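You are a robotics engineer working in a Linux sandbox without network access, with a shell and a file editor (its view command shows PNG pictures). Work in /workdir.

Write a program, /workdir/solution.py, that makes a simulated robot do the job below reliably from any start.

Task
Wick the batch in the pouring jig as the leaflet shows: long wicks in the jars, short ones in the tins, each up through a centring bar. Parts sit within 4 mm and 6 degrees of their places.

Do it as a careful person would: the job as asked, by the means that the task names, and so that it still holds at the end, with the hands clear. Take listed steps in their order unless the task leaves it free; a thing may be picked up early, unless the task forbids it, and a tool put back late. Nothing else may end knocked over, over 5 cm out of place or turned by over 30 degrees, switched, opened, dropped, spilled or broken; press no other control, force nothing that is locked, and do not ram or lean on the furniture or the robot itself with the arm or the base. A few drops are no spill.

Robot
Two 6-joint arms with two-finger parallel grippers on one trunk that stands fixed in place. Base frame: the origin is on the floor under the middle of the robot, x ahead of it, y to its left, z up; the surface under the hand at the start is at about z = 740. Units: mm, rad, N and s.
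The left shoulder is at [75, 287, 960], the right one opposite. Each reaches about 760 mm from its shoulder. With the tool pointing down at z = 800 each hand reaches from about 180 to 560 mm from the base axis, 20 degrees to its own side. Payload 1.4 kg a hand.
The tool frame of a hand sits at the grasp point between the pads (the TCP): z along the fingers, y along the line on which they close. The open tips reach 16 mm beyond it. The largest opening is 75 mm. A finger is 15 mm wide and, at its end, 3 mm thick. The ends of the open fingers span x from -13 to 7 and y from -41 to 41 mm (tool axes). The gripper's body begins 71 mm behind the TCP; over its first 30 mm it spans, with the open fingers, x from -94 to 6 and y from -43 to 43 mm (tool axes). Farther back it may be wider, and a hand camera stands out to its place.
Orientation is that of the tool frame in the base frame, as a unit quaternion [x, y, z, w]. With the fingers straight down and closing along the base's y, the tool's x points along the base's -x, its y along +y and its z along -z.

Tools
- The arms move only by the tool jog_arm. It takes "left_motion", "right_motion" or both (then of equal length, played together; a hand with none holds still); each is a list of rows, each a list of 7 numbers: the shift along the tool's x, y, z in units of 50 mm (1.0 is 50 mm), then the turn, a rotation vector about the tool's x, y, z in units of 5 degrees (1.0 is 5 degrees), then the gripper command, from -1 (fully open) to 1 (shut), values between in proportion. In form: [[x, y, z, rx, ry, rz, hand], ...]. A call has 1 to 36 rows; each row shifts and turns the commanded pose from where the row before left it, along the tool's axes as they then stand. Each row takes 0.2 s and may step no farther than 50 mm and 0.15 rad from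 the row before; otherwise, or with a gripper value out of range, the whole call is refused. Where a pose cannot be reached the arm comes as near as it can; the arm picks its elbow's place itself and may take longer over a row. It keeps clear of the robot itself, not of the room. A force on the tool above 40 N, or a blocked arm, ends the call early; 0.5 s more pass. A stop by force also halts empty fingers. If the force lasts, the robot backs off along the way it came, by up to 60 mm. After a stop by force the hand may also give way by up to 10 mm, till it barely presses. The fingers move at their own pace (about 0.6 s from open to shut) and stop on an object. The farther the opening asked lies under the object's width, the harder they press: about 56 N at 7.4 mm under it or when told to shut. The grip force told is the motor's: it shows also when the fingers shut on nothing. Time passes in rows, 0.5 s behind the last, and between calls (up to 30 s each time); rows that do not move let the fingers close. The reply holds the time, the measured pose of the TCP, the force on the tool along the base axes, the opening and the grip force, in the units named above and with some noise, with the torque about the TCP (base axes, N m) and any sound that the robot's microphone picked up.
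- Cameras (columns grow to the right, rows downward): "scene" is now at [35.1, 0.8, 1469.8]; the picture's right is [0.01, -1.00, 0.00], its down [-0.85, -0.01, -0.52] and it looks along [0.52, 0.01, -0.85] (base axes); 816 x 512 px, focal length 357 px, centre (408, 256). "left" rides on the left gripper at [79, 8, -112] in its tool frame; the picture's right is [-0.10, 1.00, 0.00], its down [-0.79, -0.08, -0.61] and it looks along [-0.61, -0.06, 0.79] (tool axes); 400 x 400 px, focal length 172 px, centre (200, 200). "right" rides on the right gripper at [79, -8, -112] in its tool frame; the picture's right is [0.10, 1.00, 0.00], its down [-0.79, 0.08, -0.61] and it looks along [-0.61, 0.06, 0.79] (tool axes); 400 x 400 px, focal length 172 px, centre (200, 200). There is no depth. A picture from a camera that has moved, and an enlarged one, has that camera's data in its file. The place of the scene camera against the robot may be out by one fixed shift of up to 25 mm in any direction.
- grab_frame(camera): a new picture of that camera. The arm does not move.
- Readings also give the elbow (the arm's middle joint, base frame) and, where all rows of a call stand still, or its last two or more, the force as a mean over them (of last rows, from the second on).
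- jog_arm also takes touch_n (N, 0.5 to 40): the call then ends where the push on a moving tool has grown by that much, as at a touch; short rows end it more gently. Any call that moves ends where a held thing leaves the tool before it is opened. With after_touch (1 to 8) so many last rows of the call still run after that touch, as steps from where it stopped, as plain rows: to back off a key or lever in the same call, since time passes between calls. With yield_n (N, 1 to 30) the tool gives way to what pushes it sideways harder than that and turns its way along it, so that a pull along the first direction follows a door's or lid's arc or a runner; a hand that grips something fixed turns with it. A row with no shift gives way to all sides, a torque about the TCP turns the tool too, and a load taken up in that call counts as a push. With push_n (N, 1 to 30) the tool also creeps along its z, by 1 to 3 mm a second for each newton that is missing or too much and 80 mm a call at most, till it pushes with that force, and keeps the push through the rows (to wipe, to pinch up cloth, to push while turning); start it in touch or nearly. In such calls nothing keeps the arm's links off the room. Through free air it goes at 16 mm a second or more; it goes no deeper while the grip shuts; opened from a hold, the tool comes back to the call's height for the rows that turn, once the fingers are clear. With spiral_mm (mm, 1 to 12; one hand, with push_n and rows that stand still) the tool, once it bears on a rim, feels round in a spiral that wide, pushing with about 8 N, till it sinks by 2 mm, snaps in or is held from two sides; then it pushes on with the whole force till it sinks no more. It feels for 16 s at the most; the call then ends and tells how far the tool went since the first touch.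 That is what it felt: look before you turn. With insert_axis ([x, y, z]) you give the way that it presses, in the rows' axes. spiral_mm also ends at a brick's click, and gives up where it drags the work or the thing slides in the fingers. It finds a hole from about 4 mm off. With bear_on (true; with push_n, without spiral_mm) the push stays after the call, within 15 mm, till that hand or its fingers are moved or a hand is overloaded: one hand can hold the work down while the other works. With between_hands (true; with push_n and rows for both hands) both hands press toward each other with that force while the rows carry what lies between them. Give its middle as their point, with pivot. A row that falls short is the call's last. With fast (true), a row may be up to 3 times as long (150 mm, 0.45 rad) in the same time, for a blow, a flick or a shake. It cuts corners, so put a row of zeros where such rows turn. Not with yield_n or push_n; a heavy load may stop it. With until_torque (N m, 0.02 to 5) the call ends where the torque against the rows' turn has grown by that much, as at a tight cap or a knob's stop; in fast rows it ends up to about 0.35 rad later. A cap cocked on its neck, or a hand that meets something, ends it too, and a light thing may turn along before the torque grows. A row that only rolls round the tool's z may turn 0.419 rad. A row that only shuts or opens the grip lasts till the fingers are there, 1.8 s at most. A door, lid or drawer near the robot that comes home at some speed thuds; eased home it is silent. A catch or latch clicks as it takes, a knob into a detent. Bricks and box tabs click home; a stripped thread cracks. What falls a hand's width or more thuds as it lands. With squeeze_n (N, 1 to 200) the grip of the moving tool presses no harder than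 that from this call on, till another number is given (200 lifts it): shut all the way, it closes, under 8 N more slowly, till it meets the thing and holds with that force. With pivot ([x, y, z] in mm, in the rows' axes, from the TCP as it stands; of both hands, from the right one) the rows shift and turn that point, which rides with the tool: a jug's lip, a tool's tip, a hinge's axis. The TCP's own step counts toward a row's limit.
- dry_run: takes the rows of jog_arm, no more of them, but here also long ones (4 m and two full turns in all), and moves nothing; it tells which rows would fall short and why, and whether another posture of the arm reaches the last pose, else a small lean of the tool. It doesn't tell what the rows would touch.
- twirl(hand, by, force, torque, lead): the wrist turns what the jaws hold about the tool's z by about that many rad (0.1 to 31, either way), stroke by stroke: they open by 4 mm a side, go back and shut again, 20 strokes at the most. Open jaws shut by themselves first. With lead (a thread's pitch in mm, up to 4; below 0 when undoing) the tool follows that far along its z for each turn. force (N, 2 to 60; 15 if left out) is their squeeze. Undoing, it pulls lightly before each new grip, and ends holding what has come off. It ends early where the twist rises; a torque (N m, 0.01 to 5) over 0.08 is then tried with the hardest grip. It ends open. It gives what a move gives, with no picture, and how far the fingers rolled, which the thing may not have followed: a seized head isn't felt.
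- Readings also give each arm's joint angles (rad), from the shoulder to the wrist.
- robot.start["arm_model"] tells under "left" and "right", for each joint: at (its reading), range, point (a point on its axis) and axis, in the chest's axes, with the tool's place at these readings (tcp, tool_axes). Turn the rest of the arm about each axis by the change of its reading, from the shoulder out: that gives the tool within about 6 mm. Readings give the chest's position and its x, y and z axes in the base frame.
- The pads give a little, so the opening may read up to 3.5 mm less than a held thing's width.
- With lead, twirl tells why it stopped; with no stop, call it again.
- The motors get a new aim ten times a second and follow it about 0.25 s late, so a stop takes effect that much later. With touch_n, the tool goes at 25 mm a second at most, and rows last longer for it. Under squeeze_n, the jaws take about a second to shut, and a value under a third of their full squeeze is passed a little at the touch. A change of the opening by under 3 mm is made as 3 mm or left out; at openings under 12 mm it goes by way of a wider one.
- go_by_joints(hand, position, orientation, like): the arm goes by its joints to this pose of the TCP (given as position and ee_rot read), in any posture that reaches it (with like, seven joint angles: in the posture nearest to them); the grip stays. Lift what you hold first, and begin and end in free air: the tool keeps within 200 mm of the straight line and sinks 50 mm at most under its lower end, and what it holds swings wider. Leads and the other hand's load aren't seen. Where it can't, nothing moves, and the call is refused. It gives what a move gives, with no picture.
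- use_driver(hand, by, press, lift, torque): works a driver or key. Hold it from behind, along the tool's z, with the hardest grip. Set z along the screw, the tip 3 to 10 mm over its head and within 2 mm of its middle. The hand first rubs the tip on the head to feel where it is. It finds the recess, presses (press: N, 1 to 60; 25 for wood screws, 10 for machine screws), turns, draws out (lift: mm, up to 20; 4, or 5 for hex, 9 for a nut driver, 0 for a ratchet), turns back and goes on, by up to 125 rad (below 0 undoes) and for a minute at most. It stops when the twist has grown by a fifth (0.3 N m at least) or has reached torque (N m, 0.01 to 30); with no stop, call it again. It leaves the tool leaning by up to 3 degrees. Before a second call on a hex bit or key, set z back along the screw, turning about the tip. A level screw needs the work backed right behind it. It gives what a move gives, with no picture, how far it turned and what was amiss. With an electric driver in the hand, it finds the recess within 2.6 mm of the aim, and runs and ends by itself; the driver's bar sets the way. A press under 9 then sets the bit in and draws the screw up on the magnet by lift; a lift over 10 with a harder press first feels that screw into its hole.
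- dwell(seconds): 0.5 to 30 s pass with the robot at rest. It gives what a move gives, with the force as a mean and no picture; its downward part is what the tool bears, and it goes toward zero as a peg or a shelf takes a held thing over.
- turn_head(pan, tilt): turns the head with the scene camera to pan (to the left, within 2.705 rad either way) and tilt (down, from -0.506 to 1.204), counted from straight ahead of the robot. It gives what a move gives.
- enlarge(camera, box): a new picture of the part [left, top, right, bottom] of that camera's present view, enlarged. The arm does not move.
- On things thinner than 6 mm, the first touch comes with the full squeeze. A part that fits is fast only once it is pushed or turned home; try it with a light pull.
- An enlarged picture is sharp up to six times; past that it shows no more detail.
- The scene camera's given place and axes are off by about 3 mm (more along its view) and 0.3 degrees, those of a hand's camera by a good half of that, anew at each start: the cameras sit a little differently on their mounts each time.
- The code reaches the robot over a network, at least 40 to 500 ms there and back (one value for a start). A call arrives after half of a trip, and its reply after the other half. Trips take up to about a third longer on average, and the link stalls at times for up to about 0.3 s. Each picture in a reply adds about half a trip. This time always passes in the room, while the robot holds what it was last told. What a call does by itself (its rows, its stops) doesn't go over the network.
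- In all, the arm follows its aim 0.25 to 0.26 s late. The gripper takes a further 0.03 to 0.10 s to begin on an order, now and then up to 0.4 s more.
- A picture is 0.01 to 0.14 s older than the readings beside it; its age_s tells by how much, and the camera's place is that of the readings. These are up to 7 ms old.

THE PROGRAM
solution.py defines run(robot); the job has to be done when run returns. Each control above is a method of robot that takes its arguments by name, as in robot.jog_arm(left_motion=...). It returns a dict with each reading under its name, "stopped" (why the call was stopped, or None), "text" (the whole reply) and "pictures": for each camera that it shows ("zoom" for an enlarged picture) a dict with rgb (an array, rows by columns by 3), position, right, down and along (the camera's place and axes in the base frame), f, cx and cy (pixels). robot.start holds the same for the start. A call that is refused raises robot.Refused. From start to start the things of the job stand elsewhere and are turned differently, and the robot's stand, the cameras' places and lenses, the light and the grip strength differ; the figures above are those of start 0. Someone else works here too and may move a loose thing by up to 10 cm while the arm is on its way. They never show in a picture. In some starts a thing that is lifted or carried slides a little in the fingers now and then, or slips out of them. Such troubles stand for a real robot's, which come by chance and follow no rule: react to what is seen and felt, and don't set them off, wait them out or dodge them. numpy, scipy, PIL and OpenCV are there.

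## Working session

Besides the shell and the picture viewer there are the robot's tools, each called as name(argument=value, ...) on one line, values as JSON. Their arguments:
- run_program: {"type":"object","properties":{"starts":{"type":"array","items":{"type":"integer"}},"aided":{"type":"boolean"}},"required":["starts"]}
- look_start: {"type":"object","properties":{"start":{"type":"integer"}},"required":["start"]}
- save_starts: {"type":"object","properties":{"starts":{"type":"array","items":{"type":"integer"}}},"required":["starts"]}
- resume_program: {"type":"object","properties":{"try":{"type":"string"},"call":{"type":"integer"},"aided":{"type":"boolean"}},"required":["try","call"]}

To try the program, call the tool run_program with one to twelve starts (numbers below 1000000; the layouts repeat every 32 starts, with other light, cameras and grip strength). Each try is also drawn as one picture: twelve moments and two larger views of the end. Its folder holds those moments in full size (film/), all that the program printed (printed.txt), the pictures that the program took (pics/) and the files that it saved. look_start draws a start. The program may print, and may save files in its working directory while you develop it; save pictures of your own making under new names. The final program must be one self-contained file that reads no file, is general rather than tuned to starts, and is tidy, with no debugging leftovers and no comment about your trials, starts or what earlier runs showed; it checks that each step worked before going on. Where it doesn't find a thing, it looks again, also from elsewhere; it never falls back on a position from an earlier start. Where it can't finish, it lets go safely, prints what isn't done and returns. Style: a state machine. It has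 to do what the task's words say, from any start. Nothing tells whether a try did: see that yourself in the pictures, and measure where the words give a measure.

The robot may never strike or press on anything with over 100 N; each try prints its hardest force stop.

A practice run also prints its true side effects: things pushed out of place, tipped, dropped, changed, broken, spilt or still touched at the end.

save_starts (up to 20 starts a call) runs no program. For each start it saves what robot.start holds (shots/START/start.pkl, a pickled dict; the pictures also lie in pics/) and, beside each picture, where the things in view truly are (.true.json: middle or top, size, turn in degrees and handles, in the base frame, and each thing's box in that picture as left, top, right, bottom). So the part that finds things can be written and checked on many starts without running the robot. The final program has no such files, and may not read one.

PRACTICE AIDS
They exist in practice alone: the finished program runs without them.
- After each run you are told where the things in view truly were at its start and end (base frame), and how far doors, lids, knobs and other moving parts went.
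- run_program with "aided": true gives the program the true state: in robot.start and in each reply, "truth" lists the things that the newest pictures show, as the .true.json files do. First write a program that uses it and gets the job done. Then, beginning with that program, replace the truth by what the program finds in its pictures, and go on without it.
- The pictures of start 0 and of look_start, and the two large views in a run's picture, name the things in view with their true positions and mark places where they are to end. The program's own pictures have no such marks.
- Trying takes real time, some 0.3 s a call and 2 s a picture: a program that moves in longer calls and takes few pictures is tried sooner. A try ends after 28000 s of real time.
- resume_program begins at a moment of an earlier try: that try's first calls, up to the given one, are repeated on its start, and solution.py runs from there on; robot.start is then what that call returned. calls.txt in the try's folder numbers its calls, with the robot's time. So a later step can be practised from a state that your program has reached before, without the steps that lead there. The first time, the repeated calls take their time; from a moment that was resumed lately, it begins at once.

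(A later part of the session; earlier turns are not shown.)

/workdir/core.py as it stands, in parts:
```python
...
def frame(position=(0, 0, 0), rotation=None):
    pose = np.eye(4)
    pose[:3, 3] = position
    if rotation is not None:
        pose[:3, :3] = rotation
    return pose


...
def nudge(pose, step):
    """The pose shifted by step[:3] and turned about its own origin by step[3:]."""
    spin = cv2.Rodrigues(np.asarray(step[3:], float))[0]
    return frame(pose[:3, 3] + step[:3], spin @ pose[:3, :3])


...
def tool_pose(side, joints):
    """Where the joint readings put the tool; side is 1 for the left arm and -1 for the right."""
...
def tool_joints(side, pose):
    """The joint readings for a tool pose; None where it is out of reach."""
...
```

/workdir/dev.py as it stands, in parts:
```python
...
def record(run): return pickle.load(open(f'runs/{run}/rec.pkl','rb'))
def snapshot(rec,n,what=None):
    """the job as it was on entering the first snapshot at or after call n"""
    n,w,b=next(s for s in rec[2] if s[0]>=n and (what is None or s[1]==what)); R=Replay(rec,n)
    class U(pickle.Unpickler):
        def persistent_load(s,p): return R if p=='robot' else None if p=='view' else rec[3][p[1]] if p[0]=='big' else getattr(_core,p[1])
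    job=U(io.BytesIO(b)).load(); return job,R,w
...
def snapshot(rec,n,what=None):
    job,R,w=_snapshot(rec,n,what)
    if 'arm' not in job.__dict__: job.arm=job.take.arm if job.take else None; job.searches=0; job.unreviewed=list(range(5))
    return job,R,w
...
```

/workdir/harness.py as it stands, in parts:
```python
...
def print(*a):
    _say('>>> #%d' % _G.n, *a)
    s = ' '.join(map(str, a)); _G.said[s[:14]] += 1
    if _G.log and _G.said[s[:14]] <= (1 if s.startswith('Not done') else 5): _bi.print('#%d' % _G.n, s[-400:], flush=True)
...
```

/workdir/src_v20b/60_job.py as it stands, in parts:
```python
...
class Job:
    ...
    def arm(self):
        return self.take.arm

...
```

```bash
cd /workdir && export OMP_NUM_THREADS=1 OPENBLAS_NUM_THREADS=1; cat > t78.py <<'E'
from dev import *
np.set_printoptions(precision=3,suppress=True,linewidth=200)
for a in sys.argv[1:]:
    run,n=a.split(':'); n=int(n); rec=record(run)
    job,R,_=snapshot(rec,n-4,'watch_load'); arm=job.arm; print(a,arm.name,R.n,'aim',arm.aim,'J',arm.joints)
    nm,kw,r=rec[1][n-1]; rows=np.array(kw[arm.name+'_motion']); p=tool_pose(arm.side,arm.aim)
    for k,row in enumerate(rows):
        p=p@nudge(frame(),np.r_[row[:3]*50,row[3:6]*np.radians(5)])
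        if k%2==0 or k==len(rows)-1: print('   ',p[:3,3].round(0),tool_joints(arm.side,p))
    print('  got',r[arm.name+'_position'],r[arm.name+'_joint angles'],r['t'],[l for l in r['text'].split('\n') if not l.startswith(('t:','left','right','chest','head','truth'))])
    for m in range(n,n+8):
        nm,kw,r=rec[1][m]
        if nm in('jog_arm','go_by_joints'): print('   next',m+1,nm,r[arm.name+'_position'],r[arm.name+'_joint angles'])
E
python3 t78.py 021_start74:374 026_start119:403 021_start92:452; grep -A5 "#376 load" runs/021_start74/log.txt | cut -c1-200
```

```text
021_start74:374 right 370 aim [ 0.44   0.906  1.022  1.056  1.769 -1.908] J [ 0.442  0.923  1.037  1.045  1.772 -1.905]
    [ 573. -148.  865.] [ 0.429  0.917  1.022  1.027  1.775 -1.809]
    [ 573. -148.  865.] [ 0.429  0.917  1.022  1.027  1.775 -1.809]
  got [405.2, 154.3, 943.2] [0.792, 1.068, 0.0, 0.449, 1.358, 1.374, 1.873] 607.0 []
   next 377 jog_arm [394.7, 147.8, 928.0] [0.791, 1.073, 0.0, 0.487, 1.382, 1.356, 1.864]
   next 380 jog_arm [392.1, 145.0, 929.4] [0.792, 1.054, 0.0, 0.515, 1.384, 1.36, 1.874]
   next 381 jog_arm [380.8, 133.7, 921.2] [0.792, 1.031, 0.0, 0.579, 1.41, 1.36, 1.874]
   next 382 jog_arm [380.8, 131.6, 865.3] [0.789, 1.004, 0.0, 0.853, 1.173, 1.36, 1.866]
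026_start119:403 right 400 aim [ 0.491  0.69   1.339  0.959  1.587 -1.369] J [ 0.492  0.706  1.35   0.952  1.585 -1.374]
    [ 488. -123.  879.] [ 0.491  0.681  1.323  0.985  1.587 -1.369]
    [ 487. -123.  921.] [ 0.491  0.654  1.197  1.138  1.587 -1.369]
    [ 487. -124.  948.] [ 0.491  0.652  1.095  1.242  1.587 -1.369]
    [ 488. -103.  937.] [ 0.53   0.71   1.04   1.265  1.587 -1.439]
    [488. -68. 938.] [ 0.589  0.775  0.927  1.314  1.578 -1.556]
    [485. -34. 938.] [ 0.648  0.841  0.81   1.368  1.577 -1.673]
    [482. -17. 939.] [ 0.678  0.875  0.749  1.396  1.576 -1.732]
  got [492.7, -11.9, 944.2] [0.674, 0.866, 0.0, 0.752, 1.344, 1.578, -1.726] 610.4 []
   next 406 jog_arm [473.9, -20.1, 914.0] [0.682, 0.881, 0.0, 0.827, 1.363, 1.574, -1.716]
   next 409 jog_arm [482.6, -16.0, 920.6] [0.682, 0.869, 0.0, 0.831, 1.321, 1.587, -1.716]
   next 410 jog_arm [481.5, -14.5, 925.2] [0.686, 0.86, 0.0, 0.831, 1.323, 1.587, -1.714]
   next 411 jog_arm [481.8, -15.5, 865.9] [0.682, 0.855, 0.0, 1.075, 1.082, 1.58, -1.721]
021_start92:452 right 448 aim [ 0.26   0.21   2.519  0.502  1.706 -0.681] J [ 0.257  0.221  2.526  0.496  1.705 -0.684]
    [ 231. -289.  783.] [ 0.302  0.201  2.541  0.488  1.662 -0.615]
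    [ 231. -289.  783.] [ 0.302  0.201  2.541  0.488  1.662 -0.615]
  got [397.6, 47.0, 890.1] [0.707, 1.087, 0.0, 0.543, 1.443, 1.454, 0.613] 621.5 []
   next 455 jog_arm [380.2, 11.3, 843.8] [0.67, 1.098, 0.0, 0.737, 1.419, 1.443, 0.572]
   next 458 jog_arm [384.0, 9.4, 849.7] [0.663, 1.089, 0.0, 0.73, 1.422, 1.445, 0.565]
   next 459 jog_arm [383.9, 12.6, 850.8] [0.668, 1.087, 0.0, 0.726, 1.419, 1.445, 0.567]
   next 460 jog_arm [383.3, 10.1, 848.1] [0.665, 1.091, 0.0, 0.73, 1.421, 1.443, 0.565]
  #376 load True s=0.89 loc [ 0.2 -3.  -2.8 -0.1 -0.6 -0.3] | hold [-17.1   0.1  85.1] axis [ 11.6  -0.  -56.1] open 1.3 fits 0.89/0.89 true-est [ 0.5 -0.6 -0.9] tilt 9/8.5
  #379 load True s=0.86 loc [-0.   0.4 -0.4  0.   0.1  0. ] | hold [-17.2   0.2  85.1] axis [ 11.7  -0.1 -56.1] open 1.3 fits 0.86/0.87 true-est [-0.  -0.2 -0.7] tilt 5/4.7
  #381 settle True n=2 from [17.7 19.2  4.4] to [-0.7  0.3 -1.3 -0.  -0.2 -0.2]
  #382 glide [-0.8 -1.9 -0.2 -0.4  0.1  0.1] F [-0.7  0.2  0.6]
  #384 load True s=1.0 loc [-0.2  1.8  1.  -0.4  0.1  0.2] | hold [-17.2   0.2  85.1] axis [ 11.7  -0.  -56.1] open 1.3 fits 1.00/1.00 true-est [ 0.1  0.4 -0.6] tilt 1/0.9
  #389 settle True n=5 from [-1.6  0.1  6.9] to [-0.1 -0.2 -0.9 -0.2  0.1 -0.3]
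```

```bash
cd /workdir && export OMP_NUM_THREADS=1 OPENBLAS_NUM_THREADS=1; cat > t79.py <<'E'
from dev import *
np.set_printoptions(precision=3,suppress=True,linewidth=200)
for a in sys.argv[1:]:
    run,n=a.split(':'); n=int(n); rec=record(run)
    job,R,_=snapshot(rec,n,'watch_load'); arm=job.arm; print(a,arm.name,R.n,'aim',arm.aim,'J',arm.joints); p=tool_pose(arm.side,arm.aim)
    for m in range(R.n,R.n+12):
        nm,kw,r=rec[1][m]
        if nm!='jog_arm': continue
        rows=np.array(kw[arm.name+'_motion'])
        for k,row in enumerate(rows):
            p=p@nudge(frame(),np.r_[row[:3]*50,row[3:6]*np.radians(5)])
        print('  ',m+1,len(rows),'aim',p[:3,3].round(0),tool_joints(arm.side,p),'got',r[arm.name+'_position'],np.delete(r[arm.name+'_joint angles'],2))
E
python3 t79.py 021_start74:374 026_start119:403 021_start92:452 022_start37:422
```

```text
021_start74:374 right 374 aim [0.795 1.07  0.459 1.503 1.365 1.88 ] J [0.791 1.072 0.44  1.363 1.374 1.872]
   377 6 aim [378. 134. 932.] [0.795 1.046 0.51  1.464 1.352 1.862] got [394.7, 147.8, 928.0] [0.791 1.073 0.487 1.382 1.356 1.864]
   380 5 aim [379. 133. 927.] [0.795 1.032 0.551 1.442 1.365 1.877] got [392.1, 145.0, 929.4] [0.792 1.054 0.515 1.384 1.36  1.874]
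   381 3 aim [374. 128. 926.] [0.795 1.01  0.596 1.442 1.365 1.877] got [380.8, 133.7, 921.2] [0.792 1.031 0.579 1.41  1.36  1.874]
   382 13 aim [380. 131. 858.] [0.787 1.011 0.869 1.159 1.351 1.861] got [380.8, 131.6, 865.3] [0.789 1.004 0.853 1.173 1.36  1.866]
   385 3 aim [386. 135. 858.] [0.785 1.034 0.829 1.159 1.351 1.861] got [385.7, 135.9, 861.2] [0.789 1.03  0.822 1.166 1.358 1.864]
   386 3 aim [385. 132. 865.] [0.783 1.005 0.856 1.159 1.351 1.861] got [383.2, 132.5, 857.9] [0.787 1.025 0.843 1.166 1.356 1.864]
026_start119:403 right 403 aim [ 0.678  0.875  0.749  1.396  1.576 -1.732] J [ 0.673  0.863  0.759  1.34   1.578 -1.727]
   406 6 aim [468. -23. 918.] [ 0.686  0.875  0.823  1.396  1.576 -1.71 ] got [473.9, -20.1, 914.0] [ 0.682  0.881  0.827  1.363  1.574 -1.716]
   409 4 aim [482. -15. 929.] [ 0.686  0.844  0.848  1.309  1.59  -1.71 ] got [482.6, -16.0, 920.6] [ 0.682  0.869  0.831  1.321  1.587 -1.716]
   410 3 aim [480. -14. 932.] [ 0.69   0.836  0.853  1.309  1.59  -1.71 ] got [481.5, -14.5, 925.2] [ 0.686  0.86   0.831  1.323  1.587 -1.714]
   411 12 aim [481. -17. 858.] [ 0.68   0.869  1.081  1.077  1.577 -1.724] got [481.8, -15.5, 865.9] [ 0.682  0.855  1.075  1.082  1.58  -1.721]
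   414 3 aim [487. -17. 856.] [ 0.672  0.888  1.055  1.077  1.577 -1.724] got [483.2, -16.6, 858.8] [ 0.679  0.871  1.073  1.077  1.58  -1.723]
   415 3 aim [491. -17. 872.] [ 0.667  0.855  1.055  1.077  1.577 -1.724] got [488.5, -16.9, 866.5] [ 0.672  0.867  1.052  1.084  1.581 -1.723]
021_start92:452 right 452 aim [0.713 1.095 0.543 1.534 1.447 0.62 ] J [0.707 1.087 0.543 1.443 1.454 0.613]
   455 8 aim [382.  11. 846.] [0.668 1.102 0.719 1.428 1.442 0.565] got [380.2, 11.3, 843.8] [0.67  1.098 0.737 1.419 1.443 0.572]
   458 3 aim [388.  12. 860.] [0.661 1.073 0.711 1.428 1.442 0.565] got [384.0, 9.4, 849.7] [0.663 1.089 0.73  1.422 1.445 0.565]
   459 3 aim [384.  14. 849.] [0.67  1.104 0.702 1.428 1.442 0.565] got [383.9, 12.6, 850.8] [0.668 1.087 0.726 1.419 1.445 0.567]
   460 3 aim [382.   8. 842.] [0.663 1.108 0.727 1.428 1.442 0.565] got [383.3, 10.1, 848.1] [0.665 1.091 0.73  1.421 1.443 0.565]
   461 3 aim [383.   9. 843.] [0.663 1.109 0.72  1.428 1.442 0.565] got [383.4, 10.0, 846.4] [0.665 1.103 0.716 1.429 1.443 0.565]
   462 3 aim [387.  12. 856.] [0.663 1.085 0.708 1.428 1.442 0.565] got [385.4, 11.4, 847.7] [0.665 1.103 0.709 1.426 1.445 0.565]
   463 3 aim [386.  11. 856.] [0.663 1.079 0.718 1.428 1.442 0.565] got [385.0, 10.6, 849.0] [0.665 1.096 0.716 1.426 1.445 0.565]
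   464 7 aim [385.  14. 845.] [0.674 1.079 0.757 1.382 1.459 0.582] got [385.3, 12.9, 841.0] [0.67  1.098 0.742 1.391 1.45  0.576]
022_start37:422 left 422 aim [0.601 1.086 0.503 1.513 1.572 0.688] J [0.604 1.087 0.487 1.451 1.571 0.679]
   425 12 aim [441.  35. 858.] [0.548 0.937 0.94  1.206 1.558 0.617] got [438.8, 34.6, 852.5] [0.552 0.953 0.935 1.21  1.562 0.621]
   428 3 aim [438.  38. 841.] [0.546 0.976 0.94  1.206 1.558 0.617] got [438.9, 35.6, 848.5] [0.55  0.96  0.935 1.206 1.56  0.621]
   429 7 aim [443.  38. 845.] [0.546 0.93  1.004 1.138 1.573 0.632] got [439.9, 36.2, 838.1] [0.55  0.949 0.997 1.141 1.566 0.623]
   430 5 aim [440.  39. 825.] [0.546 0.963 1.021 1.115 1.573 0.632] got [439.9, 36.8, 830.8] [0.548 0.951 1.021 1.114 1.566 0.627]
   431 4 aim [434.  33. 813.] [0.563 0.97  1.06  1.069 1.573 0.632] got [437.1, 34.4, 818.1] [0.557 0.958 1.061 1.068 1.569 0.628]
   434 3 aim [435.  29. 812.] [0.57  0.979 1.046 1.069 1.573 0.632] got [436.6, 32.0, 814.8] [0.562 0.972 1.045 1.072 1.569 0.628]
```

```bash
cd /workdir && export OMP_NUM_THREADS=1 OPENBLAS_NUM_THREADS=1; python3 - <<'E'
from dev import *
for run,ns,s in (('021_start74',(370,373,374,377,380,381,382,453,501),'right'),('026_start119',(403,406,409),'right'),('021_start92',(452,455),'right'),('022_start37',(422,),'left')):
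    rec=record(run)
    for n in ns:
        nm,kw,r=rec[1][n-1]
        if nm=='jog_arm': print(run,n,r[s+'_force'],r[s+'_ft_torque'],np.delete(r[s+'_joint angles'],2), r[s+'_elbow'],len(kw.get(s+'_motion',[])),r['t'])
    print(rec[1][ns[0]-1][2]['text'][-600:] if run=='021_start92' else '')
E
tail -12 runs/021_start74/printed.txt; ls runs/021_start74
```

```text
021_start74 370 [-0.5, -0.5, -1.3] [0.01, -0.01, 0.01] [ 0.44  0.92  1.04  1.04  1.77 -1.91] [267.8, -200.8, 1119.1] 6 596.5
021_start74 373 [-0.8, -1.4, -2.8] [0.36, -0.43, 0.03] [0.78 1.05 0.45 1.36 1.38 1.75] [237.1, -124.8, 1091.0] 36 605.7
021_start74 374 [-0.5, -1.3, -2.0] [0.4, -0.49, -0.01] [0.79 1.07 0.45 1.36 1.37 1.87] [237.1, -121.1, 1087.0] 2 607.0
021_start74 377 [3.1, 3.0, 0.4] [0.23, -0.3, -0.05] [0.79 1.07 0.49 1.38 1.36 1.86] [237.1, -121.1, 1086.1] 6 610.1
021_start74 380 [-3.8, -3.9, -2.8] [0.29, -0.25, 0.01] [0.79 1.05 0.52 1.38 1.36 1.87] [235.1, -121.9, 1090.1] 5 613.0
021_start74 381 [4.5, 4.1, 1.5] [0.1, -0.08, 0.0] [0.79 1.03 0.58 1.41 1.36 1.87] [233.0, -124.0, 1095.9] 3 614.3
021_start74 382 [-0.7, 0.2, 0.6] [-0.03, -0.01, 0.0] [0.79 1.   0.85 1.17 1.36 1.87] [230.9, -128.1, 1102.1] 13 617.7
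021_start74 453 [-6.2, -6.3, -3.1] [0.33, -0.35, 0.02] [0.81 1.07 0.53 1.39 1.56 0.84] [234.8, -118.0, 1085.9] 36 735.3
021_start74 501 [-7.2, -4.3, -3.0] [0.28, -0.43, 0.06] [0.64 1.05 0.63 1.41 1.45 0.64] [259.0, -151.2, 1092.0] 25 805.3

026_start119 403 [-7.4, -7.4, -3.8] [0.18, -0.23, 0.01] [ 0.67  0.87  0.75  1.34  1.58 -1.73] [233.0, -162.0, 1131.0] 13 610.4
026_start119 406 [2.8, 2.8, -0.2] [0.04, -0.08, -0.05] [ 0.68  0.88  0.83  1.36  1.57 -1.72] [234.1, -159.1, 1127.8] 6 613.5
026_start119 409 [2.4, 1.9, 1.2] [0.01, 0.03, 0.02] [ 0.68  0.87  0.83  1.32  1.59 -1.72] [232.0, -160.0, 1130.0] 4 615.9

021_start92 452 [-6.8, -5.8, -2.6] [0.31, -0.4, 0.0] [0.71 1.09 0.54 1.44 1.45 0.61] [253.1, -135.0, 1083.1] 2 621.5
021_start92 455 [3.7, 3.7, -0.7] [-0.04, -0.01, -0.07] [0.67 1.1  0.74 1.42 1.44 0.57] [259.9, -141.0, 1080.0] 8 624.4
e: 0.1
left_joint angles: [-1.101, -0.009, 0.0, 1.607, 1.408, 1.574, -0.003]
left_elbow: [67.9, 315.9, 1223.9]
right_position: [397.6, 47.0, 890.1]
right_ee_rot: [-0.049, 0.996, 0.068, -0.009]
right_force: [-6.8, -5.8, -2.6]
right_ft_torque: [0.31, -0.4, 0.0]
right_opening: 19.6
right_gripper_force: 24.6
right_joint angles: [0.707, 1.087, 0.0, 0.543, 1.443, 1.454, 0.613]
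right_elbow: [253.1, -135.0, 1083.1]
right joints allow a turn about the tool's z of: [1.396, 0.0]
chest position: [0.0, 0.0, 960.0]
chest axes: [[1.0, 0.0, 0.0], [0.0, 1.0, 0.0], [0.0, 0.0, 1.0]]
head pan, tilt: [-0.002, 1.0]
022_start37 422 [-7.7, 4.5, -2.2] [-0.18, -0.29, -0.05] [0.6  1.09 0.49 1.45 1.57 0.68] [269.0, 156.0, 1083.0] 7 711.2

#113 Setback: the jar or a thing near it is not where it was
#611 Trying again: the bar did not come down into its place
#633 Trying again: the bar did not come down into its place
#663 END t=1025 real 916 cpu 91
calls.txt
film
film.png
log.txt
pics
printed.txt
rec.pkl
solution.py
```

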